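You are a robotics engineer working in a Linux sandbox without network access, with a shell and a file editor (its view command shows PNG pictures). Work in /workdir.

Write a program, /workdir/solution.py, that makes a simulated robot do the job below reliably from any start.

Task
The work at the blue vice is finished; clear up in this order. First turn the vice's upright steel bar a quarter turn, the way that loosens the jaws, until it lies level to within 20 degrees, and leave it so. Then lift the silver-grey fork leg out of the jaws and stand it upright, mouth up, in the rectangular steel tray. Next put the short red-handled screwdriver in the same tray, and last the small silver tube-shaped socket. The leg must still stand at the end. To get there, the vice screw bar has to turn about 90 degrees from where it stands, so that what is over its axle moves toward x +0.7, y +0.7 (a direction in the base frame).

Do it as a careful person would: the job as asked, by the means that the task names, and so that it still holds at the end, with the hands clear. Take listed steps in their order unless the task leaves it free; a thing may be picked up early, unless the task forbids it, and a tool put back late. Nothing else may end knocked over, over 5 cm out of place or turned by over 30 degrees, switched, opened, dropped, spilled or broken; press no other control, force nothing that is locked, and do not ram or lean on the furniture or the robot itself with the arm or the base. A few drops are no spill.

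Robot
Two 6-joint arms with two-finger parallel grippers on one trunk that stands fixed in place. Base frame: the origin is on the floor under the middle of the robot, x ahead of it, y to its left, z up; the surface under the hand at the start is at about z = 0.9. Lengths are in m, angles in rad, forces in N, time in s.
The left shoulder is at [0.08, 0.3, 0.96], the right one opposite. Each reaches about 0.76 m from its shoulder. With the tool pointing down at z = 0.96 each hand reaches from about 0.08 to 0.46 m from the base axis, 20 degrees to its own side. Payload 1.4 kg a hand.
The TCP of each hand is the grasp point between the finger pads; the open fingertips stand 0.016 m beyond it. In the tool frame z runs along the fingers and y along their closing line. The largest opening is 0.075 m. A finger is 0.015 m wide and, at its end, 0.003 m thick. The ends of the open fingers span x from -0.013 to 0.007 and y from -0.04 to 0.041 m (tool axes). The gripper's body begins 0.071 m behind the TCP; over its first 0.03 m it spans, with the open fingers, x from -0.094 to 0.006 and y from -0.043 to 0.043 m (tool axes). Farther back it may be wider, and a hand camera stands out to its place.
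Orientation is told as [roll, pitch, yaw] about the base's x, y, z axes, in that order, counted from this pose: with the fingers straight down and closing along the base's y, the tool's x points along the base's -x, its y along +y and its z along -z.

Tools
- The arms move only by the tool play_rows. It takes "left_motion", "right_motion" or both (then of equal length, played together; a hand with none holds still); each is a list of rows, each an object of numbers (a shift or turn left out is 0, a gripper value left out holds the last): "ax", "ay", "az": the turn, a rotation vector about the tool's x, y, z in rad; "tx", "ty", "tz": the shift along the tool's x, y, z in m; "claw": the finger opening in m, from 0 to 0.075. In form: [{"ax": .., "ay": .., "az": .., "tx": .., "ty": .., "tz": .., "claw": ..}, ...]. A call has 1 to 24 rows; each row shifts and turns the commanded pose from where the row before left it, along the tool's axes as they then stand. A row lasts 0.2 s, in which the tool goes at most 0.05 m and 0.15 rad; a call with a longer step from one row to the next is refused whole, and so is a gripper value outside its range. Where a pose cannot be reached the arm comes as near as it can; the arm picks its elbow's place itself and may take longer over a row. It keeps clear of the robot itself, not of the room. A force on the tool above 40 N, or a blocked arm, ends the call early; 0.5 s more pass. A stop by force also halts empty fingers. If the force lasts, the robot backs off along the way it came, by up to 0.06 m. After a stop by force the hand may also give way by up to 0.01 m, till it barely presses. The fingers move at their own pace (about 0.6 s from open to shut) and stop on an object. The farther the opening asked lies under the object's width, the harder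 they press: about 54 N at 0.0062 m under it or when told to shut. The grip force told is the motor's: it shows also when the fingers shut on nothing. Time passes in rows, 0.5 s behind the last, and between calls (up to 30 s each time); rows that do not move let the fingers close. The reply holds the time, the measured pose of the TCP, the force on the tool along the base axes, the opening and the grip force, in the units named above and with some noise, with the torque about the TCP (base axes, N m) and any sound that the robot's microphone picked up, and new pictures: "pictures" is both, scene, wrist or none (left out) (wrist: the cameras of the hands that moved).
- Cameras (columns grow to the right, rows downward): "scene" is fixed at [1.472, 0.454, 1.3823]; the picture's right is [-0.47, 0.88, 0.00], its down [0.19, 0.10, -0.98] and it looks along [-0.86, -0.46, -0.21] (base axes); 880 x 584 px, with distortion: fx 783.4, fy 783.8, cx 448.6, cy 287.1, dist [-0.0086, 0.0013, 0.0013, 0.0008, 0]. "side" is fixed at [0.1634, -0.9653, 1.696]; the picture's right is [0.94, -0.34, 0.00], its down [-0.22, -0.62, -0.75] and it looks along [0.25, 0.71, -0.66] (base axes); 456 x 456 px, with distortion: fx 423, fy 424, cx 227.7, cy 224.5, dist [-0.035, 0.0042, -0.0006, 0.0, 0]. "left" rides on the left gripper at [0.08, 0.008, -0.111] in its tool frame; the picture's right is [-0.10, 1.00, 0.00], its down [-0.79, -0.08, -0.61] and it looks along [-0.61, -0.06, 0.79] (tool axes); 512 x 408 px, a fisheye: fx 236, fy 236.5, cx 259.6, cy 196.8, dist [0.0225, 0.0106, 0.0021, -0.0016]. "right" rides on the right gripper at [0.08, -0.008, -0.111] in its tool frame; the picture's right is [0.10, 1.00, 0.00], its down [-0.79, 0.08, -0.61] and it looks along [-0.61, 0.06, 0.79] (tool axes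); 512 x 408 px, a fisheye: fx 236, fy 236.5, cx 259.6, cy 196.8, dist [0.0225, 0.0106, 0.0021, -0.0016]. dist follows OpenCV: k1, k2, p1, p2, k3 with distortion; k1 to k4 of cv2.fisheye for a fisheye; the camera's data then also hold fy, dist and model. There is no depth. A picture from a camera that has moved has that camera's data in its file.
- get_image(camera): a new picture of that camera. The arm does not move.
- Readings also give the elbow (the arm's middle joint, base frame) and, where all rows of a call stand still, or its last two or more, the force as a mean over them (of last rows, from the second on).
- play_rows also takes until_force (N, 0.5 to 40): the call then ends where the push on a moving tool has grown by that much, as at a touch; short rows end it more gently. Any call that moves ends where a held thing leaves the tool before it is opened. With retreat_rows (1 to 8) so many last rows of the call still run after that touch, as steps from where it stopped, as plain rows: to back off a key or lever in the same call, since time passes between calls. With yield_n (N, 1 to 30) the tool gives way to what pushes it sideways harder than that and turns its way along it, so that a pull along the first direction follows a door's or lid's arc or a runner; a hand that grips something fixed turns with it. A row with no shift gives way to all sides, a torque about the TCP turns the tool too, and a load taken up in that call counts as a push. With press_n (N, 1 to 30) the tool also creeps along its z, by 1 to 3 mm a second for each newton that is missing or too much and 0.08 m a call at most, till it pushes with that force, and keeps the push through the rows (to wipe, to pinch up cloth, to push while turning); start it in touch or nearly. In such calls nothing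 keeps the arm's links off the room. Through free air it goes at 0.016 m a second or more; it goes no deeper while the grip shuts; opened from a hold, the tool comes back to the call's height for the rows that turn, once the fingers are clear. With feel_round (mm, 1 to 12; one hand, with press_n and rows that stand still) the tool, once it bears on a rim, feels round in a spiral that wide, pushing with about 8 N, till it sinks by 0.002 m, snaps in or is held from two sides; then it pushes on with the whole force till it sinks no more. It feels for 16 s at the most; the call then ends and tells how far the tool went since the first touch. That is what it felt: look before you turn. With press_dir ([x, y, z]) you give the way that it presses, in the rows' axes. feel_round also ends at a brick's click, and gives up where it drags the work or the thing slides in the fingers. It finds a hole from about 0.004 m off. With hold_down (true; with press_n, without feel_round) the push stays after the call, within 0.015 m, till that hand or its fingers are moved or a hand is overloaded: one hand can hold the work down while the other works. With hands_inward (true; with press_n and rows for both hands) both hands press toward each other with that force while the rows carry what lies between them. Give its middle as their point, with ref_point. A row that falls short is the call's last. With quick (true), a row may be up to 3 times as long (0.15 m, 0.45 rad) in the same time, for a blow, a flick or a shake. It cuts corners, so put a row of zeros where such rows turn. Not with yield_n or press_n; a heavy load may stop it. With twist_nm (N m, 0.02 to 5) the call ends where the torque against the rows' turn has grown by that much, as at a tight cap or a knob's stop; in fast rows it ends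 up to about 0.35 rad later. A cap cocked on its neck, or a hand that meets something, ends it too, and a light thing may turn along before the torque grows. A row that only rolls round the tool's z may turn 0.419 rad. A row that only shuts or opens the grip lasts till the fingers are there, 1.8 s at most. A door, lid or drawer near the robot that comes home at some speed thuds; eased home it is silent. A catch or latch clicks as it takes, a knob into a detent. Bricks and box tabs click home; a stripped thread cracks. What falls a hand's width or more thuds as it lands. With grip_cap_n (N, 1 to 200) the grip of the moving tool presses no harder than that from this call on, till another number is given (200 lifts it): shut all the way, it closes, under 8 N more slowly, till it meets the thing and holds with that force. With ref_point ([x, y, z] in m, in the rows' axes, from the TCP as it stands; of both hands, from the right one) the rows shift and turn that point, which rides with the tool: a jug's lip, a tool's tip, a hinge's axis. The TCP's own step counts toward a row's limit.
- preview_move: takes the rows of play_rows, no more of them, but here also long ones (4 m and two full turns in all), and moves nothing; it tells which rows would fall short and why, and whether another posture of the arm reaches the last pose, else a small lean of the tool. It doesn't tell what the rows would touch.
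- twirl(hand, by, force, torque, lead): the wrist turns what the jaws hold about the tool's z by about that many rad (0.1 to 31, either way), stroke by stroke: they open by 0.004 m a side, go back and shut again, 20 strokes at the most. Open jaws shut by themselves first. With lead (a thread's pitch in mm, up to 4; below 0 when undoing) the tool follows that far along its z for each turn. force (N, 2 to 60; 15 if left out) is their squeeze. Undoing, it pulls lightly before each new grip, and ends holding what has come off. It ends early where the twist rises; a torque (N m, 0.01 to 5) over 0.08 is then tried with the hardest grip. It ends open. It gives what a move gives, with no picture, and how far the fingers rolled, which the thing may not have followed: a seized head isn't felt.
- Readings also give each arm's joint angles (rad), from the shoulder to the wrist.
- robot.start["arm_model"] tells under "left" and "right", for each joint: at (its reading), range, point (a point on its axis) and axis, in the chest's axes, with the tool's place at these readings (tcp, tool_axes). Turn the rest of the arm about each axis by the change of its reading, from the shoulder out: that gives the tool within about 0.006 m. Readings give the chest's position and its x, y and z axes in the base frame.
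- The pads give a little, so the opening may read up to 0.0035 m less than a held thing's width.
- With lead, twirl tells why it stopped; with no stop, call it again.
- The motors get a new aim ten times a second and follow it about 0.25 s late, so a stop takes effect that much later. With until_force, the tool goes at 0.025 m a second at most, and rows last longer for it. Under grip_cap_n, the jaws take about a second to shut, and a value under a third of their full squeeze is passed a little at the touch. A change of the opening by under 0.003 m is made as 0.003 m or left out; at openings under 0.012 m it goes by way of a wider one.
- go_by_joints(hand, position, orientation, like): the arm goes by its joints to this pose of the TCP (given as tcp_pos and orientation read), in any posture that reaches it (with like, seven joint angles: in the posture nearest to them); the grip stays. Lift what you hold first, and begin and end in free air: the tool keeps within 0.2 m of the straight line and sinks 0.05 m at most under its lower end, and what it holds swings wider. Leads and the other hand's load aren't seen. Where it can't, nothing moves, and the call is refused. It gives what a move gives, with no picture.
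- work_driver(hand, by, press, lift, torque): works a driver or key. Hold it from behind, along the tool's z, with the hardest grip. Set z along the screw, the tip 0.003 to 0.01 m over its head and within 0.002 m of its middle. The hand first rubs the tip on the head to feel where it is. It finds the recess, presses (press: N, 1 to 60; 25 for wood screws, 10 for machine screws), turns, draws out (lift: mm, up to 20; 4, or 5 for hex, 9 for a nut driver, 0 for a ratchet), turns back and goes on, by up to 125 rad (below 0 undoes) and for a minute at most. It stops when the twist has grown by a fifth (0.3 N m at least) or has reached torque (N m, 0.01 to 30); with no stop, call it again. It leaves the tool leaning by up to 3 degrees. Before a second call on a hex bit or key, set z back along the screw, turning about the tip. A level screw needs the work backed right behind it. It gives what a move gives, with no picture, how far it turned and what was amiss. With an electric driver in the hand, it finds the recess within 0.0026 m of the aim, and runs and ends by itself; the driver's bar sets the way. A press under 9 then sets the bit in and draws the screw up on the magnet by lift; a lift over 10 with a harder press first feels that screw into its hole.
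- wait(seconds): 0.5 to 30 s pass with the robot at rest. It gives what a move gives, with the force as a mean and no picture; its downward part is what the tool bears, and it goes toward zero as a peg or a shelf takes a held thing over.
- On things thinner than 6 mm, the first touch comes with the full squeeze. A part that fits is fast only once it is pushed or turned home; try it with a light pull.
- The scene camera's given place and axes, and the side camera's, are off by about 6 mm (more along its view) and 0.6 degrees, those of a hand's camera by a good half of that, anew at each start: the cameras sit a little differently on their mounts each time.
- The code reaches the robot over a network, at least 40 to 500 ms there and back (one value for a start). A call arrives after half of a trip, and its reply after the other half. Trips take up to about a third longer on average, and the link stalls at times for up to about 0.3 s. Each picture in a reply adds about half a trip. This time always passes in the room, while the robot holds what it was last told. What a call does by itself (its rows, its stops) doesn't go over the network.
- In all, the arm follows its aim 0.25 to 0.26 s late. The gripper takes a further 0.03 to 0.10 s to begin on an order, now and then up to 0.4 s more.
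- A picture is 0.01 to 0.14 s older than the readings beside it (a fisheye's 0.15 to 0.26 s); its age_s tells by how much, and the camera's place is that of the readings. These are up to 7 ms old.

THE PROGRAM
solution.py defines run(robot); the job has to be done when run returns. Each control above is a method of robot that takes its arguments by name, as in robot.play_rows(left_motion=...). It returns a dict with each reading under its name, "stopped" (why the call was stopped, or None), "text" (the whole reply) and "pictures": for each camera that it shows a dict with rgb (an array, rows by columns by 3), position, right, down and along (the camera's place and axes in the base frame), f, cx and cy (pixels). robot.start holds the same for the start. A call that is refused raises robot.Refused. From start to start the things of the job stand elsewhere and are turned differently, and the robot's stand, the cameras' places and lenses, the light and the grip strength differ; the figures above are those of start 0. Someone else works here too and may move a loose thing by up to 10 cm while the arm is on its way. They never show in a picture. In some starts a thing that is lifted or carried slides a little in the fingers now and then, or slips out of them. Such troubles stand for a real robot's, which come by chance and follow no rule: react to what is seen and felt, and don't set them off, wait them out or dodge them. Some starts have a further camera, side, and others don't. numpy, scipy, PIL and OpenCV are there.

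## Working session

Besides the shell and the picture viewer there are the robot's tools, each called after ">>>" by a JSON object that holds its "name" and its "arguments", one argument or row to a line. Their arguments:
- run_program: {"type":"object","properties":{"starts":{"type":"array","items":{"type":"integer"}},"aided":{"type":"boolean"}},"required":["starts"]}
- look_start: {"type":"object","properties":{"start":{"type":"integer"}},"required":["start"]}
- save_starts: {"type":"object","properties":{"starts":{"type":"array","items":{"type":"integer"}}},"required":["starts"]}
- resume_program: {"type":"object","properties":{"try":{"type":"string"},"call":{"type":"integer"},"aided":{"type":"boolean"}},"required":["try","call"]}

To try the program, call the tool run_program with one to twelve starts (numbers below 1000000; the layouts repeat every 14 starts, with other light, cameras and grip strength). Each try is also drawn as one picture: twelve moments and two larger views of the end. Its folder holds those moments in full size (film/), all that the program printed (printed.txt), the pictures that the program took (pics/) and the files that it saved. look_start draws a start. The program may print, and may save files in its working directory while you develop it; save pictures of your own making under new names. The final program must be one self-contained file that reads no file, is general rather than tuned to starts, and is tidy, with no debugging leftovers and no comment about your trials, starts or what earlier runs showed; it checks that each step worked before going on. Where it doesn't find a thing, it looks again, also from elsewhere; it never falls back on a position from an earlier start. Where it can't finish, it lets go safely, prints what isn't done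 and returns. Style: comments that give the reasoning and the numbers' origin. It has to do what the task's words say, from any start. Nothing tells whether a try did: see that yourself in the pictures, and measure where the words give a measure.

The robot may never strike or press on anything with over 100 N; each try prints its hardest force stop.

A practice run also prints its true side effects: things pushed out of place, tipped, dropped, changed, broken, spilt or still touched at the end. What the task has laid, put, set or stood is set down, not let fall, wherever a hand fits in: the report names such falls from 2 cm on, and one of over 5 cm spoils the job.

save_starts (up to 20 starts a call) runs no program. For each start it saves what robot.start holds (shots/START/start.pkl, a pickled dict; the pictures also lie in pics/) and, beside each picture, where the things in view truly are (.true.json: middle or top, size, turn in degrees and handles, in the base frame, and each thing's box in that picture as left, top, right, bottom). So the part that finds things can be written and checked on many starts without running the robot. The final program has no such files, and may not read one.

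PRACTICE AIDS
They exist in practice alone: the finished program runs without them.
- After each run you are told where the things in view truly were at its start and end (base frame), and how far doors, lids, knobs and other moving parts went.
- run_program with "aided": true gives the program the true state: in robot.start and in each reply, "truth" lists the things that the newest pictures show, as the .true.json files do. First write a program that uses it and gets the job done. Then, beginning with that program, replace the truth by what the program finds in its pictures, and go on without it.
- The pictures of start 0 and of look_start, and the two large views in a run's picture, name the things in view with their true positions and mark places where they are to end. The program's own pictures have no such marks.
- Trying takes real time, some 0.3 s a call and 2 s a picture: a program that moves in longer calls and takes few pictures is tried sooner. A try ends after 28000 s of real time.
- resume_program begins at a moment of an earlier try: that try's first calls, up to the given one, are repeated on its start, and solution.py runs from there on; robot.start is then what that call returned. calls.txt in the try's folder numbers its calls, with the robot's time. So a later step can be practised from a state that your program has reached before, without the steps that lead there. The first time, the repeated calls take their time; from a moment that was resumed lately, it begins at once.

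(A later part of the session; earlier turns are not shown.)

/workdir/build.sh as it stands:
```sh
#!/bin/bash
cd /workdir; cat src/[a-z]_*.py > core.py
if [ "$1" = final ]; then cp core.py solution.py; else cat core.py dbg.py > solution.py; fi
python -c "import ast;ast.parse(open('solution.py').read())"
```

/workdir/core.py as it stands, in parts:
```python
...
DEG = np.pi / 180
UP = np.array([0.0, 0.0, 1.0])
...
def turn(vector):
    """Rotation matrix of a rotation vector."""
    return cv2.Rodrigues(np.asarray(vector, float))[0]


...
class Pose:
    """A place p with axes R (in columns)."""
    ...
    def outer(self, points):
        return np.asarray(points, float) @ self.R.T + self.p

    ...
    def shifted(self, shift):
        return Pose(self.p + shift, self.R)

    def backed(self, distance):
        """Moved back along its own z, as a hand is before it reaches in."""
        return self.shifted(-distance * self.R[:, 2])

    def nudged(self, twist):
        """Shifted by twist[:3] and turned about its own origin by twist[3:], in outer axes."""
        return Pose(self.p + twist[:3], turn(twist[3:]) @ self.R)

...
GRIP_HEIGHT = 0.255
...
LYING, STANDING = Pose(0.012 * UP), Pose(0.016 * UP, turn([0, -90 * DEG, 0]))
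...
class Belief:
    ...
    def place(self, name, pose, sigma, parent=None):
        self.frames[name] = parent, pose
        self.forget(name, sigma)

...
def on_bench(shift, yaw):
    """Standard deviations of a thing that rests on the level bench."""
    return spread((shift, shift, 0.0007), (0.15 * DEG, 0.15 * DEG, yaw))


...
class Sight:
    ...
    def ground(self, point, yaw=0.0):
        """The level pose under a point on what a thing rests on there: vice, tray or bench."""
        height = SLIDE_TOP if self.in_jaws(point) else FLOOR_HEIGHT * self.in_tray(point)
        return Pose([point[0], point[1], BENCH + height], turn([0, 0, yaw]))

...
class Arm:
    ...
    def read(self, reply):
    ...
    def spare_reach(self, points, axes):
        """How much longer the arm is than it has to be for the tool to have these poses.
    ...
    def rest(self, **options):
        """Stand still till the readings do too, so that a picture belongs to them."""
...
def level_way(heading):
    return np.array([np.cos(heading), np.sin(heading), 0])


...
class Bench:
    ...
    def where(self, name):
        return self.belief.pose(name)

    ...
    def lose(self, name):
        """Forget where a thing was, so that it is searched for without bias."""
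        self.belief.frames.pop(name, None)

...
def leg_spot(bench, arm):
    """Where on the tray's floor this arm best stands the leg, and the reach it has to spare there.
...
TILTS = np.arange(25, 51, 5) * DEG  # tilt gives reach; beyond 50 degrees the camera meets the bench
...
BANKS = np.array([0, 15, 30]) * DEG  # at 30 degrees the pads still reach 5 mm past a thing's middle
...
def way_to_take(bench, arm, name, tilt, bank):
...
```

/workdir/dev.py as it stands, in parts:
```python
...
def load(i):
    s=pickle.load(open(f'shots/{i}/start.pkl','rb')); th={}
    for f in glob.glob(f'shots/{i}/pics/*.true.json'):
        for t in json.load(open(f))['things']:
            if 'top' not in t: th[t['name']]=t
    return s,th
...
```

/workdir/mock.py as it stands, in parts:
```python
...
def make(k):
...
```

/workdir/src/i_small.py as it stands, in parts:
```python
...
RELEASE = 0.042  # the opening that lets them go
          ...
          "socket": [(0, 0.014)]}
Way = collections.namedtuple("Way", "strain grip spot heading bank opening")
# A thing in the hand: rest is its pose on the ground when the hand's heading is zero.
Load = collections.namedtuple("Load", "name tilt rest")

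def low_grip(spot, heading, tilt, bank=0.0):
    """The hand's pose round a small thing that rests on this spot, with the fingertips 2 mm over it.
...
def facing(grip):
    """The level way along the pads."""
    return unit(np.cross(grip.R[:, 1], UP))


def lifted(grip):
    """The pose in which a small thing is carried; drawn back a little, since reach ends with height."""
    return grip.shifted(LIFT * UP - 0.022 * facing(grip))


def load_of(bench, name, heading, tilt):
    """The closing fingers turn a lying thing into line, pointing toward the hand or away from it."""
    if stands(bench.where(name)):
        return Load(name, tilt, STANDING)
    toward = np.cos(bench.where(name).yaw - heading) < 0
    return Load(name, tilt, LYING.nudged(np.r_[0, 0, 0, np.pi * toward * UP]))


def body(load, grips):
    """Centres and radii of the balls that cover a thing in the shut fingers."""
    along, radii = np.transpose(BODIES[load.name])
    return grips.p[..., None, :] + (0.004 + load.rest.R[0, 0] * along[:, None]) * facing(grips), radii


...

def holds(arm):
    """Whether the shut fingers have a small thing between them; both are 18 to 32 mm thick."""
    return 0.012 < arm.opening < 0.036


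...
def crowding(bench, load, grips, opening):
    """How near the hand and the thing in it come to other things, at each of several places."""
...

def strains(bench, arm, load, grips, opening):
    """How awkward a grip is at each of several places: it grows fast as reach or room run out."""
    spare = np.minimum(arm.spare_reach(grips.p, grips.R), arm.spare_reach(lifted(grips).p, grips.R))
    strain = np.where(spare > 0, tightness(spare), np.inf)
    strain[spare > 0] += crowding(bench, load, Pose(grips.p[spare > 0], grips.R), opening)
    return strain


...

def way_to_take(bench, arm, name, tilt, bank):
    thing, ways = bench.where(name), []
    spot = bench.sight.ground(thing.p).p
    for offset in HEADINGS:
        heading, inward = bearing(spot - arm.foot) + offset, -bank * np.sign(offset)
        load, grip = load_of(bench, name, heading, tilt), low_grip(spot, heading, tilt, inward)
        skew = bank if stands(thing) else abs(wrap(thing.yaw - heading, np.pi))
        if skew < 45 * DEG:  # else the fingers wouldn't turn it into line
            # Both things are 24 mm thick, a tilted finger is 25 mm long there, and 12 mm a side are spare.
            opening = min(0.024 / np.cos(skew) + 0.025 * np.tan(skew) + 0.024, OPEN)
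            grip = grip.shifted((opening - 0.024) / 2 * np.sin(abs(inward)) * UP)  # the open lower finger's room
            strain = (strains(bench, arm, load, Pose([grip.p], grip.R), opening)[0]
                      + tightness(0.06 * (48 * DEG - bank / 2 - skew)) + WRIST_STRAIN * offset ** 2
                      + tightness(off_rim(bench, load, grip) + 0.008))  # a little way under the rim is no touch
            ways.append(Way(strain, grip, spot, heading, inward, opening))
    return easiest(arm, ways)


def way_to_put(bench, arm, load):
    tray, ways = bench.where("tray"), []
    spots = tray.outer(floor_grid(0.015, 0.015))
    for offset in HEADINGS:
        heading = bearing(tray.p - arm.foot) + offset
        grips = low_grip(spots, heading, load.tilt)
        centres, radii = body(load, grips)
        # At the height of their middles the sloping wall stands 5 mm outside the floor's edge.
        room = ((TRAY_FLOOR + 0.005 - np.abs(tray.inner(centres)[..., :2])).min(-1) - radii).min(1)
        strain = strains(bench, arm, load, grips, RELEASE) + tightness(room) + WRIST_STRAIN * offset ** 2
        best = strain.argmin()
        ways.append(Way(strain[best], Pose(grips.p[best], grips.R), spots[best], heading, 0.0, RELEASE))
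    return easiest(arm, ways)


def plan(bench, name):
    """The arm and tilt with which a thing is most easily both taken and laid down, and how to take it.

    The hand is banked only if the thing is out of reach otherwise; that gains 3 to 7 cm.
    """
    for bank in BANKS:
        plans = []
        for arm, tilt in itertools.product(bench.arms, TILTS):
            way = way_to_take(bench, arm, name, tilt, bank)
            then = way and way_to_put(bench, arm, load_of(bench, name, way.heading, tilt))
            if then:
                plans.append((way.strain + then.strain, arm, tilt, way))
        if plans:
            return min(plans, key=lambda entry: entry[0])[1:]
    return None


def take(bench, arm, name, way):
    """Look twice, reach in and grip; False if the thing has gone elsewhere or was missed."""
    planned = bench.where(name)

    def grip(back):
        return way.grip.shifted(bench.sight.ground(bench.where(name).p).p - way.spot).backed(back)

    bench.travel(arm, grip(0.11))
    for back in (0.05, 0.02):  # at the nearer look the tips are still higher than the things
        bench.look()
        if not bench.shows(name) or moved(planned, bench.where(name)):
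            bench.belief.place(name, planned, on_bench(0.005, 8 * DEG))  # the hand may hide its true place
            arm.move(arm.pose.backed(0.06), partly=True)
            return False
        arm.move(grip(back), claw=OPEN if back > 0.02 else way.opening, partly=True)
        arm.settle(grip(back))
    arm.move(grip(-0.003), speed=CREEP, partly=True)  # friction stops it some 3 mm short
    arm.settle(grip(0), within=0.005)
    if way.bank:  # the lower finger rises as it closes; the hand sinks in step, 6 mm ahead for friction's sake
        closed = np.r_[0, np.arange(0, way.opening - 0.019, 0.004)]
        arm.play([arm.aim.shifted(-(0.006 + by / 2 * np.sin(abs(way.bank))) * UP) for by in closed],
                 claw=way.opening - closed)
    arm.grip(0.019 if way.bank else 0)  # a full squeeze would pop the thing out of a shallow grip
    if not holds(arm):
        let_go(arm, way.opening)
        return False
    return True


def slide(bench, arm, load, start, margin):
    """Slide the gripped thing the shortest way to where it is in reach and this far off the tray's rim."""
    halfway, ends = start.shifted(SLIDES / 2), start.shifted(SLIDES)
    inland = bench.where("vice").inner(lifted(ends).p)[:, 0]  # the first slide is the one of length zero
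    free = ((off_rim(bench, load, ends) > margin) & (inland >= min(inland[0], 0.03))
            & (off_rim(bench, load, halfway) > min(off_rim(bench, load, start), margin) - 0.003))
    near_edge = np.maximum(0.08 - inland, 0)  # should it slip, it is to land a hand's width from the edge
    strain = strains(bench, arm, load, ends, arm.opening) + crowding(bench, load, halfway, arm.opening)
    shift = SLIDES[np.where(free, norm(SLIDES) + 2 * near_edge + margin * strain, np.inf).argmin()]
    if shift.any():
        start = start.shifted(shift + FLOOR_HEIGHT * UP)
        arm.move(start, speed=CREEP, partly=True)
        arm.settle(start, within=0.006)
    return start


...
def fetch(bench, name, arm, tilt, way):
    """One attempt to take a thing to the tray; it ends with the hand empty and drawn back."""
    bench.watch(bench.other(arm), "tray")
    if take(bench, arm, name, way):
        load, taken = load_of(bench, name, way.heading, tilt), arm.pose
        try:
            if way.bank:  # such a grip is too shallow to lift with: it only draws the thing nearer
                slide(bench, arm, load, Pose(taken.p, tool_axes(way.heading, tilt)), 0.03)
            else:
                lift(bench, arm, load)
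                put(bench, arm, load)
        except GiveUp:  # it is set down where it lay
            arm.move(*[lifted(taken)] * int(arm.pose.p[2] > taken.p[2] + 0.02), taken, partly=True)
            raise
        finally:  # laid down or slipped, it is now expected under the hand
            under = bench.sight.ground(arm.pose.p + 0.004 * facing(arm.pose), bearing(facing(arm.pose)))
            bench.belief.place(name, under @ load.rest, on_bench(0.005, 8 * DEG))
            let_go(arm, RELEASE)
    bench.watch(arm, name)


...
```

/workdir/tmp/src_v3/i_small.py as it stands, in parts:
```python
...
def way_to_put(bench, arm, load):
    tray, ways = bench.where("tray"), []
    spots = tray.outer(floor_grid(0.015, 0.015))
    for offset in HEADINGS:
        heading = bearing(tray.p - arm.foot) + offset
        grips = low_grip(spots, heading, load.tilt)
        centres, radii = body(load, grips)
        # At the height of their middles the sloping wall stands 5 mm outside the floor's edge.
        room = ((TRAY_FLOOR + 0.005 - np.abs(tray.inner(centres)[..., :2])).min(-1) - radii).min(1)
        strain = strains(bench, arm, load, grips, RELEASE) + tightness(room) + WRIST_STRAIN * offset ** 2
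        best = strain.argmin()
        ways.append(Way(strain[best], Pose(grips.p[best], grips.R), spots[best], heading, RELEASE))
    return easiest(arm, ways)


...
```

```bash
cd /workdir && cat src/e_motion.py src/f_job.py src/j_run.py; cat t18.py
```

```text
# --------------------------------------------------------------------------------------- motion

OPEN = 0.075
STRAIGHT_ELBOW = 0.24  # the elbow's reading with the arm stretched out
FAST, SLOW, CREEP = 0.035, 0.012, 0.004  # m per row of 0.2 s; a row turns 3.5 rad per m of that
STIFFNESS = np.array([80, 80, 80, 10, 10, 10])  # N m per rad, from the joints' sag under a weight


class Arm:
    """One arm: its readings, the pose that it was last told, and moves in true coordinates."""

    def __init__(self, robot, side, belief):
        self.robot, self.side, self.belief = robot, side, belief
        self.chain = Chain(robot.start, side)
        self.foot = self.chain.points[0]
        self.sense = np.sign(self.chain.axes[0, 2])  # the arms' first joints turn opposite ways
        belief.add_arm(self)
        self.q = np.array(robot.start[side + "_joint angles"])[JOINTS]
        self.read(robot.start)
        self.aim = self.reading

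    def read(self, reply):
        q = np.array(reply[self.side + "_joint angles"])[JOINTS]
        # The posture's error is a new one after about a radian of the joints' travel.
        self.belief.fade(self.side, np.exp(-norm(q - self.q)), Belief.POSTURE_ERROR)
        self.q = q
        axes = Rotation.from_euler("xyz", reply[self.side + "_orientation"]).as_matrix() @ TOOL_DOWN
        self.reading = Pose(reply[self.side + "_tcp_pos"], axes)
        self.opening = reply[self.side + "_grip_width"]
        self.force = np.array(reply[self.side + "_force"])

    @property
    def pose(self):
        return self.true_pose(self.q)

    def true_pose(self, q):
        errors = self.belief[self.side + " arm"]
        return self.chain.forward(q + errors[:6])[0].shifted(errors[6:]).nudged(self.belief[self.side])

    def balls(self, q, opening=None):
        errors = self.belief[self.side + " arm"]
        centres, radii = self.chain.balls(q + errors[:6], self.opening if opening is None else opening)
        return centres + errors[6:] + self.belief[self.side][:3], radii

    def joints_for(self, pose, near=None, slack=0.03):
        """Readings at which the tool truly has this pose with so many rad left in all joints, or None."""
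        errors = self.belief[self.side + " arm"]
        if near is None:  # a middling posture, facing the target
            near = np.array([self.sense * bearing(pose.p - self.foot), 0.3, 1.4, 0.3, np.pi / 2, 0.0])
        q = self.chain.solve(pose.nudged(-self.belief[self.side]).shifted(-errors[6:]), near, errors[:6], slack)
        return q if q is not None and q[2] > STRAIGHT_ELBOW + slack else None

    def line(self, poses, partly=False):
        """Joint path along straight lines through these poses; if it leaves the reach, None or the part before."""
        path, here = [self.q], self.pose
        for pose in poses:
            twist = here.twist_to(pose)
            steps = int(max(norm(twist[:3]) / 0.02, norm(twist[3:]) / 0.1)) + 1
            for step in range(1, steps + 1):
                path.append(self.joints_for(here.nudged(twist * step / steps), path[-1]))
                if path[-1] is None:
                    return path[:-1] if partly else None
            here = pose
        return path

    def spare_reach(self, points, axes):
        """How much longer the arm is than it has to be for the tool to have these poses.

        By the arm's model the last two axes cross at (-44, 0, -166) mm in the tool's frame, 75 mm
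        from the forearm's end, and the two long links span 512 mm with the elbow just bent.
        """
        wrist = points + axes @ [-0.044, 0, -0.166] - self.foot - self.belief[self.side + " arm"][6:]
        out = unit(wrist * [1, 1, 0])
        link = unit(out * (out @ axes[:, 2])[..., None] + axes[2, 2] * UP)
        return 0.512 - norm(wrist - 0.075 * link - 0.02 * out - 0.041 * UP)

    def aim_for(self, q, load=0.0):
        """The aim at which the soft joints stand at q while the hand bears this weight."""
        return self.chain.forward(q + load * self.chain.forward(q)[2][2] / STIFFNESS)[0]

    def follow(self, path, speed, weight=0.0, **options):
        """Play a joint path, eased at both ends; a weight is taken up before it and put down after it."""
        if path is None:
            raise GiveUp(f"the {self.side} arm can't reach where it has to go")
        states = np.array([np.r_[path[0], 0]] + [np.r_[q, weight] for q in path] + [np.r_[path[-1], 0]])
        aims = [self.aim_for(state[:6], state[6]) for state in states]
        twists = np.array([a.twist_to(b) for a, b in zip(aims, aims[1:])])
        marks = np.r_[0, np.cumsum(np.maximum(norm(twists[:, :3]), norm(twists[:, 3:]) / 3.5) + 1e-9)]
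        count = int(marks[-1] / speed) + 3
        steps = np.minimum(np.minimum(np.arange(count) + 1, count - np.arange(count)), 3)
        along = np.cumsum(steps) / steps.sum()
        states = np.transpose([np.interp(along * marks[-1], marks, column) for column in states.T])
        # The last aim lies a little off the path's beginning; that gap is closed on the way.
        gap = aims[0].twist_to(self.aim)
        return self.play([self.aim_for(state[:6], state[6]).nudged(gap * (1 - share))
                          for state, share in zip(states, along)], **options)

    def move(self, *poses, speed=SLOW, partly=False, **options):
        return self.follow(self.line(poses, partly), speed, **options)

    def play(self, aims, claw=None, **options):
        """Send these aims as rows, with one opening or one each; False if the robot stopped or fell short."""
        steps = list(zip(aims, np.broadcast_to(claw, len(aims))))
        for first in range(0, len(aims), 24):
            rows = []
            for aim, opening in steps[first:first + 24]:
                step = (self.aim.twist_to(aim).reshape(2, 3) @ self.aim.R).ravel()
                rows.append(dict(zip(("tx", "ty", "tz", "ax", "ay", "az"), map(float, step))))
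                if opening is not None:
                    rows[-1]["claw"] = float(opening)
                self.aim = aim
            self.reply = self.robot.play_rows(**{self.side + "_motion": rows}, **options)
            self.read(self.reply)
            if self.reply["stopped"] or any("out of reach" in key for key in self.reply):
                self.aim = self.reading  # the robot now aims at where it is
                return False
        return True

    def rest(self, **options):
        """Stand still till the readings do too, so that a picture belongs to them."""
        for _ in range(4):
            before = self.reading
            self.play([self.aim], **options)
            if norm(before.twist_to(self.reading) * [1, 1, 1, 0.2, 0.2, 0.2]) < 0.002:
                break
        return self.reply

    def settle(self, pose, within=0.004):
        """Friction leaves the tool short of its aim: aim past by most of what is missing, a few times."""
        for _ in range(3):
            miss = self.pose.twist_to(pose)
            if norm(miss[:3]) < within and norm(miss[3:]) < 1.5 * DEG:
                break
            miss /= max(1 / 0.7, norm(miss[:3]) / 0.015, norm(miss[3:]) / 0.08)
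            self.play([self.aim.nudged(miss / 2), self.aim.nudged(miss), self.aim.nudged(miss)])

    def grip(self, opening, **options):
        self.play([self.aim], claw=opening, **options)


# ------------------------------------------------------------------- looking and keeping clear

def level_way(heading):
    return np.array([np.cos(heading), np.sin(heading), 0])


def tightness(margin):
    """The cost of a margin; 8 mm, twice the hand's usual miss, make it e times smaller."""
    return np.exp(-margin / 0.008)


class Bench:
    """The two arms, the cameras and what is known of the things on the bench."""

    def __init__(self, robot):
        self.belief = Belief()
        self.arms = [Arm(robot, side, self.belief) for side in ("left", "right")]
        self.sight = Sight(robot, self.belief)
        self.pictures, self.fits = [], {}

    def where(self, name):
        return self.belief.pose(name)

    def other(self, arm):
        return self.arms[arm is self.arms[0]]

    def lose(self, name):
        """Forget where a thing was, so that it is searched for without bias."""
        self.belief.frames.pop(name, None)

    def look(self, *cameras):
        """Take pictures (with every camera, if none is named) and refine all that is known."""
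        self.pictures = [self.sight.take(camera) for camera in cameras or self.sight.fixed + ["left", "right"]]
        self.fits = {name: [] for name in SHAPES}
        for name in LOOSE:
            if name in self.belief.frames:  # it may have been nudged since the last look
                self.belief.loosen(name, spread((0.001, 0.001, 0), (0, 0, 0.5 * DEG)))
        for picture in self.pictures:
            arm = self.belief.arms.get(picture.camera)
            if arm and arm.opening > OPEN - 0.001:
                self.sight.calibrate(picture)
            for name in SHAPES:
                if name in self.belief.frames:
                    self.fits[name].append(self.sight.track(picture, name))

    def shows(self, name):
        """Whether the last look shows a thing, where it was believed to be or anywhere else."""
        return seen(self.fits[name]) or self.sight.discover(self.pictures, name)

    def find(self, name, free):
        """Make sure of a thing's place: by the last look, else from elsewhere with the free arms."""
        for heading, out in itertools.product((-0.2, 0.4, -0.8), (0.19, 0.3)):
            if self.shows(name):
                return
            for arm in free:
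                pose = self.drawn_back(arm, heading, out)
                if out < 0.2 or "vice" in self.belief.frames and self.clearance(arm, [arm.joints_for(pose)]) > 0.04:
                    self.travel(arm, pose)
            self.look()
        if not self.shows(name):
            raise GiveUp(f"the {name} can't be found")

    def gaps(self, centres, radii, ignore=()):
        """How far each of these balls is from the bench and from all known things."""
        gaps = [np.full(centres.shape[:-1], 1.0)]
        if "vice" in self.belief.frames and "bench" not in ignore:  # its front edge runs under the jaws
            local = self.where("vice").inner(centres)
            gaps.append(np.hypot(np.maximum(-local[..., 0], 0), np.maximum(local[..., 2], 0)))
        for name in set(SHAPES) & set(self.belief.frames) - set(ignore):
            local = self.where(name).inner(centres)
            if name == "tray":  # its wall, 22 mm from foot to rim
                gaps.append(np.hypot(np.maximum(np.abs(beyond_rim(local) + 0.011) - 0.011, 0),
                                     np.maximum(local[..., 2] - RIM_HEIGHT, 0)))
            else:  # a touch may topple the leg, so it counts as 15 mm thicker
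                gaps.append(SHAPES[name].distance(local) - 0.015 * (name == "leg"))
        return np.min(gaps, axis=0) - radii

    def clearance(self, arm, path):
        """The least gap between the arm, with its hand open, and anything known along a joint path."""
        centres, radii = (np.array(part) for part in zip(*(arm.balls(q, OPEN) for q in path)))
        return self.gaps(centres, radii).min()

    def drawn_back(self, arm, heading, out=0.19):
        """A pose close to the arm's own foot, well above the bench and short of the vice."""
        return Pose(arm.foot * [1, 1, 0] + out * level_way(heading) + (BENCH + 0.2) * UP, tool_axes(heading, 35 * DEG))

    def travel(self, arm, pose):
        """Go to a pose by the joints, hand open: straight if that is clear, else by way of the arm's foot."""
        goal = arm.joints_for(pose)
        if goal is None:
            raise GiveUp(f"the {arm.side} arm can't reach where it has to go")
        out, back = (arm.joints_for(self.drawn_back(arm, arm.sense * q[0])) for q in (arm.q, goal))
        routes = []
        for stops in ([], [out], [back], [out, back]):
            stops = [arm.q] + stops + [goal]
            path = np.concatenate([np.linspace(a, b, int(np.abs(b - a).max() / 0.04) + 2)
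                                   for a, b in zip(stops, stops[1:])])
            routes.append((min(self.clearance(arm, path), 0.03) - 0.002 * len(stops), path))
        if not arm.follow(max(routes, key=lambda route: route[0])[1], FAST, claw=OPEN):
            raise GiveUp(f"the {arm.side} arm was stopped on its way")

    def watch(self, arm, name):
        """Draw the arm back with its camera toward a thing."""
        self.travel(arm, self.drawn_back(arm, np.clip(bearing(self.where(name).p - arm.foot), -0.9, 0.9)))

    def survey(self):
        """Bring both hands up to where they see the bench, and find everything."""
        for arm in self.arms:
            if arm.pose.p[2] < BENCH + 0.05:  # it starts low in front of the bench: back first, then up
                back = self.drawn_back(arm, bearing(arm.pose.p - arm.foot))
                arm.move(Pose([*back.p[:2], arm.pose.p[2] + 0.02], arm.pose.R), speed=FAST)
            self.travel(arm, self.drawn_back(arm, 0.0))
        self.look()
        for name in ("vice",) + LOOSE:
            self.find(name, self.arms)
        for picture in self.pictures:
            for name in ("leg", "bar"):
                self.sight.track(picture, name)


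# -------------------------------------------------------------------------------- the whole job

def check(bench):
    """Look once more, with the hands clear, whether all of it still holds."""
    for arm in bench.arms:
        bench.watch(arm, "tray")
    bench.lose("bar")
    bench.look()
    for name in ("bar", "tray", "leg", "screwdriver", "socket"):
        bench.find(name, bench.arms)
    if abs(bar_angle(bench) - LEVEL) > 20 * DEG:
        raise GiveUp("the bar isn't level")
    for name in ("leg", "screwdriver", "socket"):
        if not bench.sight.in_tray(bench.where(name).p):
            raise GiveUp(f"the {name} isn't in the tray")


def run(robot):
    bench = Bench(robot)
    steps = [("find the things", bench.survey),
             ("loosen the vice", lambda: loosen_vice(bench)),
             ("stand the leg in the tray", lambda: stand_leg(bench)),
             ("put the screwdriver in the tray", lambda: stow(bench, "screwdriver")),
             ("put the socket in the tray", lambda: stow(bench, "socket")),
             ("pass the last check", lambda: check(bench))]
    for done, (_, step) in enumerate(steps):
        try:
            step()
        except (GiveUp, robot.Refused) as why:
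            print(f"Stopped, as {why}. Not done: {', '.join(text for text, _ in steps[done:])}.")
            for arm in bench.arms:  # each step has let go of what it held
                with contextlib.suppress(GiveUp, robot.Refused):
                    bench.travel(arm, bench.drawn_back(arm, 0.0))
            return
    print("Done.")
# how often is a moved small thing without a plan?
exec(open('mock.py').read())
rng=np.random.default_rng(int(sys.argv[1])); name=sys.argv[2]; reps=int(sys.argv[3]); anyyaw=len(sys.argv)>4
bad=0;tot=0
for k in range(14):
    rb,job=make(k); b=job.belief; R=job.arms[1]
    arm=max(job.arms,key=lambda a:leg_spot(job,a)[1] if leg_reach(a,job.where('leg').p+.09*UP)>0 else -1)
    b.place('leg',Pose(leg_spot(job,arm)[0]+GRIP_HEIGHT*UP),on_bench(.001,.01))
    if name=='socket': job.lose('screwdriver')
    p0=job.where(name); o=[]
    rad=lambda p:(norm((p.p-R.foot)[:2])*1000, wrap(p.yaw-bearing(p.p-R.foot))/DEG)
    for r in range(reps):
        for _ in range(100):
            p=p0.shifted(rng.uniform(.05,.1)*level_way(rng.uniform(0,2*np.pi)))
            p=Pose(p.p,turn([0,0,rng.uniform(-.5,.5)*(7 if anyyaw else 1)*(name!='socket')])@p.R)
            pts=p.outer([[0,0,0],[.07*(name=='screwdriver'),0,0]])
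            if job.where('vice').inner(pts)[:,0].min()>.03 and job.gaps(pts,.015,(name,'bench')).min()>0 and not job.sight.in_tray(p.p): break
        b.place(name,p,on_bench(.001,.01)); tot+=1
        P=plan(job,name)
        if P is None or P[2].bank: bad+=P is None; o.append("%.0f/%.0f"%rad(p)+(":X" if P is None else ":b%.0f,o%.0f,t%.0f"%(P[2].bank/DEG,wrap(P[2].heading-bearing(p.p-R.foot))/DEG,P[1]/DEG)))
    print(k,'base %.0f/%.0f'%rad(p0),' '.join(o),flush=True)
print(bad,tot)
```

```bash
cd /workdir && cat dbg.py mock.py
```

```text
# ---------------------------------------------------------------- development wrapper (not in the final file)
import pickle as _pk, time as _time, traceback as _tb
np.set_printoptions(precision=1, suppress=True, linewidth=200)
_LOG = open('dbg.txt', 'w'); _REC = []; _S = dict(n=0, job=None, truth={})
_TN = {'fork leg': 'leg', 'small steel tray': 'tray', 'red screwdriver': 'screwdriver', '16 mm socket': 'socket', 'vice screw bar': 'bar'}
def _log(*a): print(*a, file=_LOG, flush=True)
def _i(v): return '(%s)' % ','.join('%.0f' % x for x in v)
def _q(r, side): return np.array(r[side + '_joint angles'])[JOINTS]
def _strip(r):
    r = dict(r); r['pictures'] = {c: dict(p, rgb=cv2.imencode('.png', p['rgb'])[1]) for c, p in (r.get('pictures') or {}).items()}; return r
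class _Robot:
    def __init__(s, robot): s._r = robot; s.start = robot.start; s.Refused = robot.Refused; _REC.append(('start', {}, _strip(robot.start)))
    def __getattr__(s, name):
        def call(**kw):
            r = getattr(s._r, name)(**kw); _S['n'] += 1; _REC.append((name, kw, _strip(r)))
            if name == 'play_rows':
                side = 'left' if 'left_motion' in kw else 'right'; rows = kw[side + '_motion']; arm = _S['job'].belief.arms[side]
                rd = Pose(r[side + '_tcp_pos'], Rotation.from_euler('xyz', r[side + '_orientation']).as_matrix() @ TOOL_DOWN); lag = rd.twist_to(arm.aim)
                import sys; f = sys._getframe(2); st = []
                while f and len(st) < 7: st.append(f.f_code.co_name); f = f.f_back
                extra = {k: v for k, v in r.items() if not k.startswith(("left_", "right_", "chest")) and "allow a turn" not in k and k not in ('text', 'time', 'pictures', 'truth', 'stopped')}
                st = [x for x in st if x not in ('follow', 'g', 'run', 'move', '<module>', '<lambda>')][:2]
                _log('%3d %s %s n%d' % (_S['n'], side[0], '<'.join(st), len(rows)), 'true', _i(arm.true_pose(np.array(r[side + '_joint angles'])[JOINTS]).p * 1000), 'lag', _i(lag[:3] * 1000), (lag[3:] / DEG).round(1),
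                     'w%.1f' % (r[side + '_grip_width'] * 1000), 'el%.2f' % r[side + '_joint angles'][3], 'STOP ' + r['stopped'] if r['stopped'] else '', extra or '')
            if r.get('pictures') and r.get('truth'):
                o = []
                for t in r['truth']:
                    if t['name'] in _TN and 'top' not in t:
                        v = (t['now'] - 2250,) if 'now' in t else (*[round(1000 * c) for c in t['centre']], t['yaw'], t['tilt'])
                        if _S['truth'].get(t['name']) != v: o.append('%s %s' % (_TN[t['name']], v)); _S['truth'][t['name']] = v
                if o: _log('      TRUTH', '; '.join(o))
            return r
        return call
def _est(job):
    o = []
    for n, off in (('vice', [0, 0, 0]), ('leg', [0, 0, .162 - GRIP_HEIGHT]), ('tray', [0, 0, .016]), ('screwdriver', [.027, 0, 0]), ('socket', [0, 0, 0])):
        if n in job.belief.frames: p = job.where(n); o.append('%s %s y%.0f t%.1f' % (n[:4], _i(p.outer(off) * 1000), p.yaw / DEG, p.lean / DEG) if n != 'socket' else 'sock %s %s' % (_i(p.p * 1000), 'up' if p.R[2, 0] > .7 else 'y%.0f' % (p.yaw / DEG)))
    if 'bar' in job.belief.frames: o.append('bar %.0f' % (bar_angle(job) / DEG))
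    return '; '.join(o)
def _draw(p, fits):
    s = 2 if p.fisheye or p.camera == 'side' else 1.2
    im = cv2.resize((255 * (np.clip(p.rgb[..., ::-1], 0, 255) / 255) ** .8).astype(np.uint8), None, fx=s, fy=s, interpolation=cv2.INTER_CUBIC)
    for f in fits:
        if f.visible >= 8 and hasattr(f, 'agreeing') and len(f.agreeing) == len(f.points):
            for a, g in zip(f.pixels(f.twist, f.points), f.agreeing):
                cv2.circle(im, tuple((((a + .5) * s - .5) * 16).astype(int)), 16, ((0, 255, 0) if f.trusted else (0, 255, 255)) if g else (0, 0, 255), -1, cv2.LINE_AA, 4)
    return im[::-1, ::-1] if p.fisheye else im
def _wrap(cls, name, after):
    f = getattr(cls, name)
    def g(self, *a, **k):
        r = f(self, *a, **k); after(self, r, *a, **k); return r
    g.__name__ = name; setattr(cls, name, g)
def _after_look(job, r, *a, **k):
    for p in job.pictures:
        fs = [(n, f) for n, l in job.fits.items() for f in l if f.picture is p]
        _log('      look', p.camera, ' | '.join('%s%s %.2f/%d d%.1f' % (n[:4], '' if f.trusted else '*', f.share, f.visible, norm(f.twist[:3]) * 1000) for n, f in fs if f.visible >= 8))
        cv2.imwrite('v%03d_%s.jpg' % (_S['n'], p.camera), _draw(p, [f for _, f in fs]))
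    _log('      EST', _est(job))
_wrap(Bench, 'look', _after_look)
_wrap(Sight, 'discover', lambda s, r, pics, name, *a: _log('      discover', name, [p.camera for p in pics], r, _est(_S['job'])))
_init = Bench.__init__
def _init2(self, robot): _S['job'] = self; _init(self, robot)
Bench.__init__ = _init2
_run = run
def run(robot):
    t0 = _time.process_time()
    try: _run(_Robot(robot))
    except Exception: _log(_tb.format_exc()); print(_tb.format_exc()[-600:])
    _log('END cpu %.0f' % (_time.process_time() - t0), _est(_S['job'])); _pk.dump(_REC, open('rec.pkl', 'wb'))
"""kinematic mock: perfect arms, belief from truth"""
import pickle, json, glob, sys, time
exec(open('/workdir/core.py').read())
np.set_printoptions(precision=3,suppress=True,linewidth=200)
def truth(k):
    th={}
    for f in glob.glob(f'/workdir/shots/{k}/pics/*.true.json'):
        d=json.load(open(f))
        for t in (d if isinstance(d,list) else d['things']):
            if 'centre' in t and 'top' not in t: th[t['name']]=t
    return th
class Fake:
    class Refused(Exception): pass
    def __init__(s,k):
        s.start=pickle.load(open(f'/workdir/shots/{k}/start.pkl','rb')); s.r=dict(s.start,stopped=None); s.n=0; s.width=0
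    def play_rows(s,**kw):
        side='left' if 'left_motion' in kw else 'right'; arm=s.job.belief.arms[side]; rows=kw[side+'_motion']; s.n+=1
        for row in rows:
            assert norm(np.array([row[k] for k in('tx','ty','tz')]))<=.05 and norm(np.array([row[k] for k in('ax','ay','az')]))<=.15,row
        if 'until_force' in kw: s.slow=len(rows)
        q=arm.q; a=arm.chain.forward(q)[0]
        for row in rows:
            a=a@Pose([row[k] for k in('tx','ty','tz')],turn([row[k] for k in('ax','ay','az')]))
            q2=arm.chain.solve(a,q,np.zeros(6),0.0)
            if q2 is None: print('   aim out of reach',side,a.p)
            else: q=q2
        q=arm.chain.solve(arm.aim,q,np.zeros(6),0.0)
        s.r[side+'_joint angles']=np.insert(q,2,0); s.r[side+'_tcp_pos']=arm.aim.p
        s.r[side+'_orientation']=Rotation.from_matrix(arm.aim.R@TOOL_DOWN).as_euler('xyz')
        if 'claw' in rows[-1]: s.r[side+'_grip_width']=max(rows[-1]['claw'],s.width)
        return dict(s.r)
def make(k):
    rb=Fake(k); job=rb.job=Bench(rb); th=truth(k); b=job.belief
    P=lambda n,z:Pose([*th[n]['centre'][:2],z],turn([0,0,th[n]['yaw']*DEG]))
    b.place('vice',P('fork leg',.9),on_bench(.001,.01)); job.sight.furnish_vice()
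    b.place('tray',P('small steel tray',.9),on_bench(.001,.01))
    b.place('socket',P('16 mm socket',.9)@STANDING,on_bench(.001,.01))
    b.place('screwdriver',P('red screwdriver',.912)@Pose([-.027,0,0]),on_bench(.001,.01))
    return rb,job
```

```bash
cd /workdir && cp -r src tmp/src_v4 && cat > t20.py <<'E'
# which extra holds would give a plan when none is there?  (pure reach map)
exec(open('mock.py').read())
rb,job=make(7); b=job.belief; R=job.arms[1]
print(R.chain.low,R.chain.high)
b.place('leg',Pose(leg_spot(job,job.arms[0])[0]+GRIP_HEIGHT*UP),on_bench(.001,.01))
job.lose('socket')
out=level_way(-0.1)
for rel in range(0,360,15):
    o=[]
    for bank in BANKS:
        best=0
        lo,hi=.5,.76
        for _ in range(7):
            r=(lo+hi)/2
            b.place('screwdriver',Pose(R.foot*[1,1,0]+r*out+.912*UP,turn([0,0,-0.1+rel*DEG])),on_bench(.001,.01))
            ok=any(way_to_take(job,R,'screwdriver',t,bank) for t in TILTS[-2:])
            lo,hi=(r,hi) if ok else (lo,r)
        o.append('%.0f'%(lo*1000))
    if rel<=180: print(rel,o,flush=True)
    else: break
E
time python t20.py
```

```text
[-2.583 -1.536  0.035 -1.536  0.035 -2.059] [3.019 2.059 3.054 1.536 3.107 2.059]
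0 ['671', '677', '701']
15 ['671', '679', '703']
30 ['671', '677', '703']
45 ['669', '677', '703']
60 ['656', '677', '703']
75 ['632', '667', '701']
90 ['587', '638', '687']
105 ['632', '667', '701']
120 ['656', '677', '703']
135 ['669', '677', '703']
150 ['671', '677', '703']
165 ['671', '679', '703']
180 ['671', '677', '701']
real	0m10.047s
user	0m9.685s
sys	0m0.174s
```

```bash
cd /workdir && python t18.py 1 screwdriver 0; python t18.py 1 socket 0; grep -h "TRUTH" -r runs/0{14,15,16,17,18,19,20,21,22}_start*/dbg.txt 2>/dev/null | wc -l; cat summ.py
```

```text
0 base 442/-48 
1 base 599/-24 
2 base 345/28 
3 base 628/-60 
4 base 481/-45 
5 base 571/166 
6 base 587/129 
7 base 606/134 
8 base 630/1 
9 base 550/27 
10 base 561/-44 
11 base 511/-57 
12 base 615/107 
13 base 583/31 
0 0
0 base 342/-53 
1 base 566/126 
2 base 407/145 
3 base 611/20 
4 base 503/-105 
5 base 458/174 
6 base 481/102 
7 base 476/-176 
8 base 628/-50 
9 base 425/-60 
10 base 472/-82 
11 base 526/-179 
12 base 598/120 
13 base 495/156 
0 0
430
# per-run summary from rec.pkl (aided): moves by "someone", slips, slides
import pickle,sys,glob,re,numpy as np
for d in sorted(sum((glob.glob('runs/%s*'%a) for a in sys.argv[1:]),[])):
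    L=open(d+'/dbg.txt').read().split('\n'); o=[]; T={}; tcp=None; g=None; last=''
    for l in L:
        m=re.match(r'\s*(\d+) (\w) (\S+) n\d+ true \((.*?)\) lag \((.*?)\)',l)
        if m:
            n=int(m[1]); fn=m[3]
            if not fn.startswith('rest'): last=fn; tcp=np.array(eval(m[4]),float); lag=eval(m[5])
            if 'STOP' in l: o.append('%d %s STOP %s'%(n,fn,l.split('STOP')[1].split('): ')[-1][:22]))
            if fn=='grip<take': g=tcp.copy(),dict(T)
            if fn.startswith('grip<let_go'): g=None
            if fn.startswith('carry_leg') and max(map(abs,lag))>14: o.append('%d leglag %s'%(n,lag))
        if 'TRUTH' in l:
            for nm,v in re.findall(r'(\w+) \((.*?)\)',l):
                v=np.array(eval('['+v+']'),float); old=T.get(nm); T[nm]=v
                if nm=='leg' and last.startswith('carry_leg') and v[4]>1: o.append('%d leglean %d'%(n,v[4]))
                if nm=='tray' and old is not None and np.hypot(*(v-old)[:2])>2.5: o.append('%d tray moved %.0f'%(n,np.hypot(*(v-old)[:2])))
                if nm in('screwdriver','socket') and old is not None:
                    if g is not None and v[2]>935: 
                        s=v[2]-g[1][nm][2]-(tcp[2]-g[0][2])
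                        if abs(s)>4 or nm=='socket' and v[4]>4: o.append('%d %s slid z%.0f tilt%d'%(n,nm[:4],s,v[4]))
                    elif g is None and np.hypot(*(v-old)[:2])>8 and not last.startswith('grip<let_go'): o.append('%d %s moved %.0f in %s to %s'%(n,nm[:4],np.hypot(*(v-old)[:2]),last,v[:2].astype(int)))
                    if nm=='socket' and g is None and v[4]>20 and old[4]<20: o.append('%d socket lies'%n)
    print(d[5:],n,open(d+'/printed.txt').read().strip()[-90:],'|','; '.join(o))
```

```bash
cd /workdir && cat > t21.py <<'E'
import sys,glob,re,numpy as np
for d in sorted(glob.glob('runs/0*_start*')):
    try: L=open(d+'/dbg.txt').read().split('\n')
    except: continue
    k=int(d.split('start')[1].split('_')[0]); T={}; held=False; last=''
    for l in L:
        m=re.match(r'\s*(\d+) (\w) (\S+) n\d+',l)
        if m:
            fn=m[3]
            if not fn.startswith('rest'): last=fn
            if fn=='grip<take': held=True
            if fn.startswith('travel'): held=False
        if 'TRUTH' in l:
            for nm,v in re.findall(r'(\w+) \((.*?)\)',l):
                v=np.array(eval('['+v+']'),float); old=T.get(nm); T[nm]=v
                if nm in('screwdriver','socket','tray') and old is not None and not held and np.hypot(*(v-old)[:2])>35 and v[2]<917.5 and old[2]<917.5 and last.split('<')[0] in('take','settle','travel') :
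                    f=np.array([60,-300]); u=(old[:2]-f)/np.hypot(*(old[:2]-f)); s=(v-old)[:2]
                    print(d[5:],'L%d'%(k%14),nm[:4],last,'r %.0f->%.0f'%(np.hypot(*(old[:2]-f)),np.hypot(*(v[:2]-f))),'d %.0f dir %.0f'%(np.hypot(*s),np.degrees(np.arctan2(u[0]*s[1]-u[1]*s[0],u@s))),'dyaw %.0f'%(v[3]-old[3]))
E
python t21.py | grep -v "travel<watch"
```

```text
012_start12 L12 sock settle<take r 598->632 d 59 dir 58 dyaw 2
013_start1 L1 scre settle<take r 623->685 d 103 dir 56 dyaw 22
014_start11 L11 scre settle<take r 527->554 d 60 dir 66 dyaw -7
014_start13 L13 scre settle<take r 607->612 d 76 dir 90 dyaw 20
014_start18 L4 sock settle<take r 503->506 d 80 dir -93 dyaw 7
014_start19 L5 scre travel<take r 545->576 d 55 dir -58 dyaw -14
017_start23 L9 sock take<stow r 481->531 d 92 dir 62 dyaw 177
018_start28 L0 scre settle<take r 460->395 d 69 dir 164 dyaw 6
018_start31 L3 scre settle<take r 642->573 d 76 dir -156 dyaw -31
018_start34 L6 scre settle<take r 570->638 d 79 dir 33 dyaw -29
018_start39 L11 sock take<fetch r 526->516 d 53 dir 103 dyaw 3
019_start7 L7 sock settle<take r 476->523 d 66 dir -48 dyaw -4
020_start7 L7 scre settle<take r 588->681 d 98 dir -19 dyaw 2
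022_start34 L6 sock settle<take r 481->482 d 52 dir -92 dyaw -6
022_start42 L0 scre settle<take r 460->401 d 93 dir -134 dyaw -35
022_start49 L7 scre settle<take r 588->676 d 89 dir -2 dyaw 17
```

```bash
cd /workdir && python - <<'E'
p='src/i_small.py'; s=open(p).read()
def rep(a,b):
    global s
    assert s.count(a)==1,(s.count(a),a); s=s.replace(a,b)
rep('''Way = collections.namedtuple("Way", "strain grip spot heading bank opening")
# A thing in the hand: rest is its pose on the ground when the hand's heading is zero.
''','''# Where each can be gripped: place along its x, and thickness there.  It is carried by the first.
HOLDS = {"screwdriver": [(0, 0.024), (0.06, 0.005), (-0.018, 0.024)], "socket": [(0, 0.024)]}
Way = collections.namedtuple("Way", "strain grip spot heading opening bank along thickness", defaults=(0, 0, 0))
# A thing in the hand: rest is its pose on the ground when the hand grips at the origin with a heading of zero.
''')
rep('''def load_of(bench, name, heading, tilt):''','''def load_of(bench, name, heading, tilt, along=0.0):''')
rep('''    return Load(name, tilt, LYING.nudged(np.r_[0, 0, 0, np.pi * toward * UP]))''',
'''    return Load(name, tilt, LYING.nudged(np.r_[0, 0, 0, np.pi * toward * UP]) @ Pose([-along, 0, 0]))''')
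rep('''    return grips.p[..., None, :] + (0.004 + load.rest.R[0, 0] * along[:, None]) * facing(grips), radii''',
'''    ahead = 0.004 + load.rest.p[0] + load.rest.R[0, 0] * along
    return grips.p[..., None, :] + ahead[:, None] * facing(grips), radii''')
rep('''def holds(arm):
    """Whether the shut fingers have a small thing between them; both are 18 to 32 mm thick."""
    return 0.012 < arm.opening < 0.036
''','''def holds(arm, thickness=0.024):
    """Whether the shut fingers have a small thing between them; it may lie askew or be held off its middle."""
    return abs(arm.opening - thickness) < 0.012
''')
rep('''def strains(bench, arm, load, grips, opening):
    """How awkward a grip is at each of several places: it grows fast as reach or room run out."""
    spare = np.minimum(arm.spare_reach(grips.p, grips.R), arm.spare_reach(lifted(grips).p, grips.R))
''','''def strains(bench, arm, load, grips, opening, ahead=0.0):
    """How awkward a grip and a lift from so far ahead of it are at several places, as reach or room run out."""
    spare = np.min([arm.spare_reach(p, grips.R) for p in (grips.p, lifted(grips).p + ahead * facing(grips))], axis=0)
''')
rep('''def way_to_take(bench, arm, name, tilt, bank):
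    thing, ways = bench.where(name), []
    spot = bench.sight.ground(thing.p).p
''','''def way_to_take(bench, arm, name, tilt, bank, along, thickness):
    thing, ways = bench.where(name), []
    spot = bench.sight.ground(thing.outer([along, 0, 0])).p
''')
rep('''load, grip = load_of(bench, name, heading, tilt), low_grip(spot, heading, tilt, inward)''','''load, grip = load_of(bench, name, heading, tilt, along), low_grip(spot, heading, tilt, inward)''')
rep('''Way(strain, grip, spot, heading, inward, opening)''','''Way(strain, grip, spot, heading, opening, inward, along, thickness)''')
rep('''spots[best], heading, 0.0, RELEASE))''','''spots[best], heading, RELEASE))''')
rep('''    The hand is banked only if the thing is out of reach otherwise; that gains 3 to 7 cm.
    """
    for bank in BANKS:
''','''    Only if the thing is out of reach otherwise is it gripped by its near end, or with a bank; each
    gains up to 6 cm.
    """
    for bank, hold in itertools.product(BANKS, HOLDS[name]):
''')
rep('''way_to_take(bench, arm, name, tilt, bank)
            then''','''way_to_take(bench, arm, name, tilt, bank, *hold)
            then''')
rep('''        return way.grip.shifted(bench.sight.ground(bench.where(name).p).p - way.spot).backed(back)
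''','''        spot = bench.sight.ground(bench.where(name).outer([way.along, 0, 0])).p
        return way.grip.shifted(spot - way.spot).backed(back)
''')
rep('''    if way.bank:  # the lower finger rises as it closes; the hand sinks in step, 6 mm ahead for friction's sake
        closed = np.r_[0, np.arange(0, way.opening - 0.019, 0.004)]
''','''    shut = way.thickness - 0.005 if way.bank else 0  # a full squeeze would pop the thing out of a shallow grip
    if way.bank:  # the lower finger rises as it closes; the hand sinks in step, 6 mm ahead for friction's sake
        closed = np.r_[0, np.arange(0, way.opening - shut, 0.004)]
''')
rep('''    arm.grip(0.019 if way.bank else 0)  # a full squeeze would pop the thing out of a shallow grip
    if not holds(arm):''','''    arm.grip(shut)
    if not holds(arm, way.thickness):''')
rep('''strains(bench, arm, load, ends, arm.opening) + crowding(bench, load, halfway, arm.opening)''',
'''(strains(bench, arm, load, ends, arm.opening, ahead=load.rest.p[0])
              + crowding(bench, load, halfway, arm.opening))''')
rep('''load, taken = load_of(bench, name, way.heading, tilt), arm.pose''','''load, taken = load_of(bench, name, way.heading, tilt, way.along), arm.pose''')
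rep('''            if way.bank:  # such a grip is too shallow to lift with: it only draws the thing nearer''',
'''            if way.bank or way.along:  # such a grip is too weak to lift with: it only draws the thing nearer''')
open(p,'w').write(s)
E
./build.sh; cat exp_bank.py; sed -i 's/":b%.0f,o%.0f,t%.0f"%(P\[2\].bank\/DEG,/":b%.0f,a%.0f,o%.0f,t%.0f"%(P[2].bank\/DEG,P[2].along*1000,/; s/if P is None or P\[2\].bank:/if P is None or P[2].bank or P[2].along:/' t18.py; time python t18.py 5 screwdriver 20
```

```text
# experiment: pretend a shorter reach, so that the banked grip is needed
_D = [0.0]; _sr = Arm.spare_reach; _wp = way_to_put
Arm.spare_reach = lambda s, p, a: _sr(s, p, a) - _D[0]
def way_to_put(*a):
    d = _D[0]; _D[0] = 0
    try: return _wp(*a)
    finally: _D[0] = d
def _run(robot):
    bench = Bench(robot); bench.survey(); arm = bench.arms[1]
    for name in ('screwdriver', 'socket'):
        best = None
        for _D[0] in np.arange(0, .3, .008):
            w = way_to_take(bench, arm, name, 50 * DEG, 30 * DEG)
            if w: best = _D[0], w
        _D[0], w = best; t = bench.where(name)
        _log('   PLAN', name, 'd%.3f head %.0f off %.0f bank %.0f skew %.0f open %.0f' % (_D[0], w.heading / DEG, (w.heading - bearing(t.p - arm.foot)) / DEG, w.bank / DEG, wrap(t.yaw - w.heading, np.pi) / DEG, w.opening * 1000))
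        _lg = let_go
        def lg(arm, o): bench.look('right'); _lg(arm, o)
        _sl = slide
        def sl(*a): bench.look('right', 'side' if 'side' in bench.sight.fixed else 'scene'); return _sl(*a)
        globals().update(slide=sl)
        fetch(bench, name, arm, 50 * DEG, w); _D[0] = 0
        globals().update(slide=_sl)
        bench.look(); bench.find(name, bench.arms)
0 base 442/-48 
1 base 599/-24 693/-9:b15,a-18,o-15,t50
2 base 345/28 
3 base 628/-60 673/-78:b30,a0,o-45,t50 701/-45:b30,a0,o-30,t50 681/-55:b15,a-18,o-29,t50 697/-66:b30,a0,o-38,t50 689/-75:b30,a0,o-38,t50 683/-60:b15,a-18,o-29,t50 698/-81:b30,a0,o-38,t50 688/-74:b30,a0,o-45,t50 698/-71:b30,a0,o-45,t50 716/-86:X
4 base 481/-45 
5 base 571/166 
6 base 587/129 680/112:b15,a60,o-33,t50 681/101:b30,a0,o-52,t50
7 base 606/134 690/158:b-0,a60,o2,t45 694/125:b0,a60,o-11,t50
8 base 630/1 709/-18:b30,a-18,o-30,t50 722/-21:X 696/-21:b30,a0,o-30,t50 702/-23:b30,a0,o-30,t50 700/-13:b30,a0,o-30,t50
9 base 550/27 
10 base 561/-44 
11 base 511/-57 
12 base 615/107 714/133:b15,a60,o-19,t50 694/106:b30,a0,o-45,t50 669/111:b15,a0,o-30,t50 663/99:b15,a0,o-38,t50 667/120:b0,a60,o-25,t50 681/107:b15,a60,o-33,t50 662/105:b15,a0,o-38,t50 632/92:b-15,a0,o52,t50
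13 base 583/31 674/50:b-0,a-18,o14,t50
2 280
real	3m21.206s
user	3m16.081s
sys	0m3.570s
```

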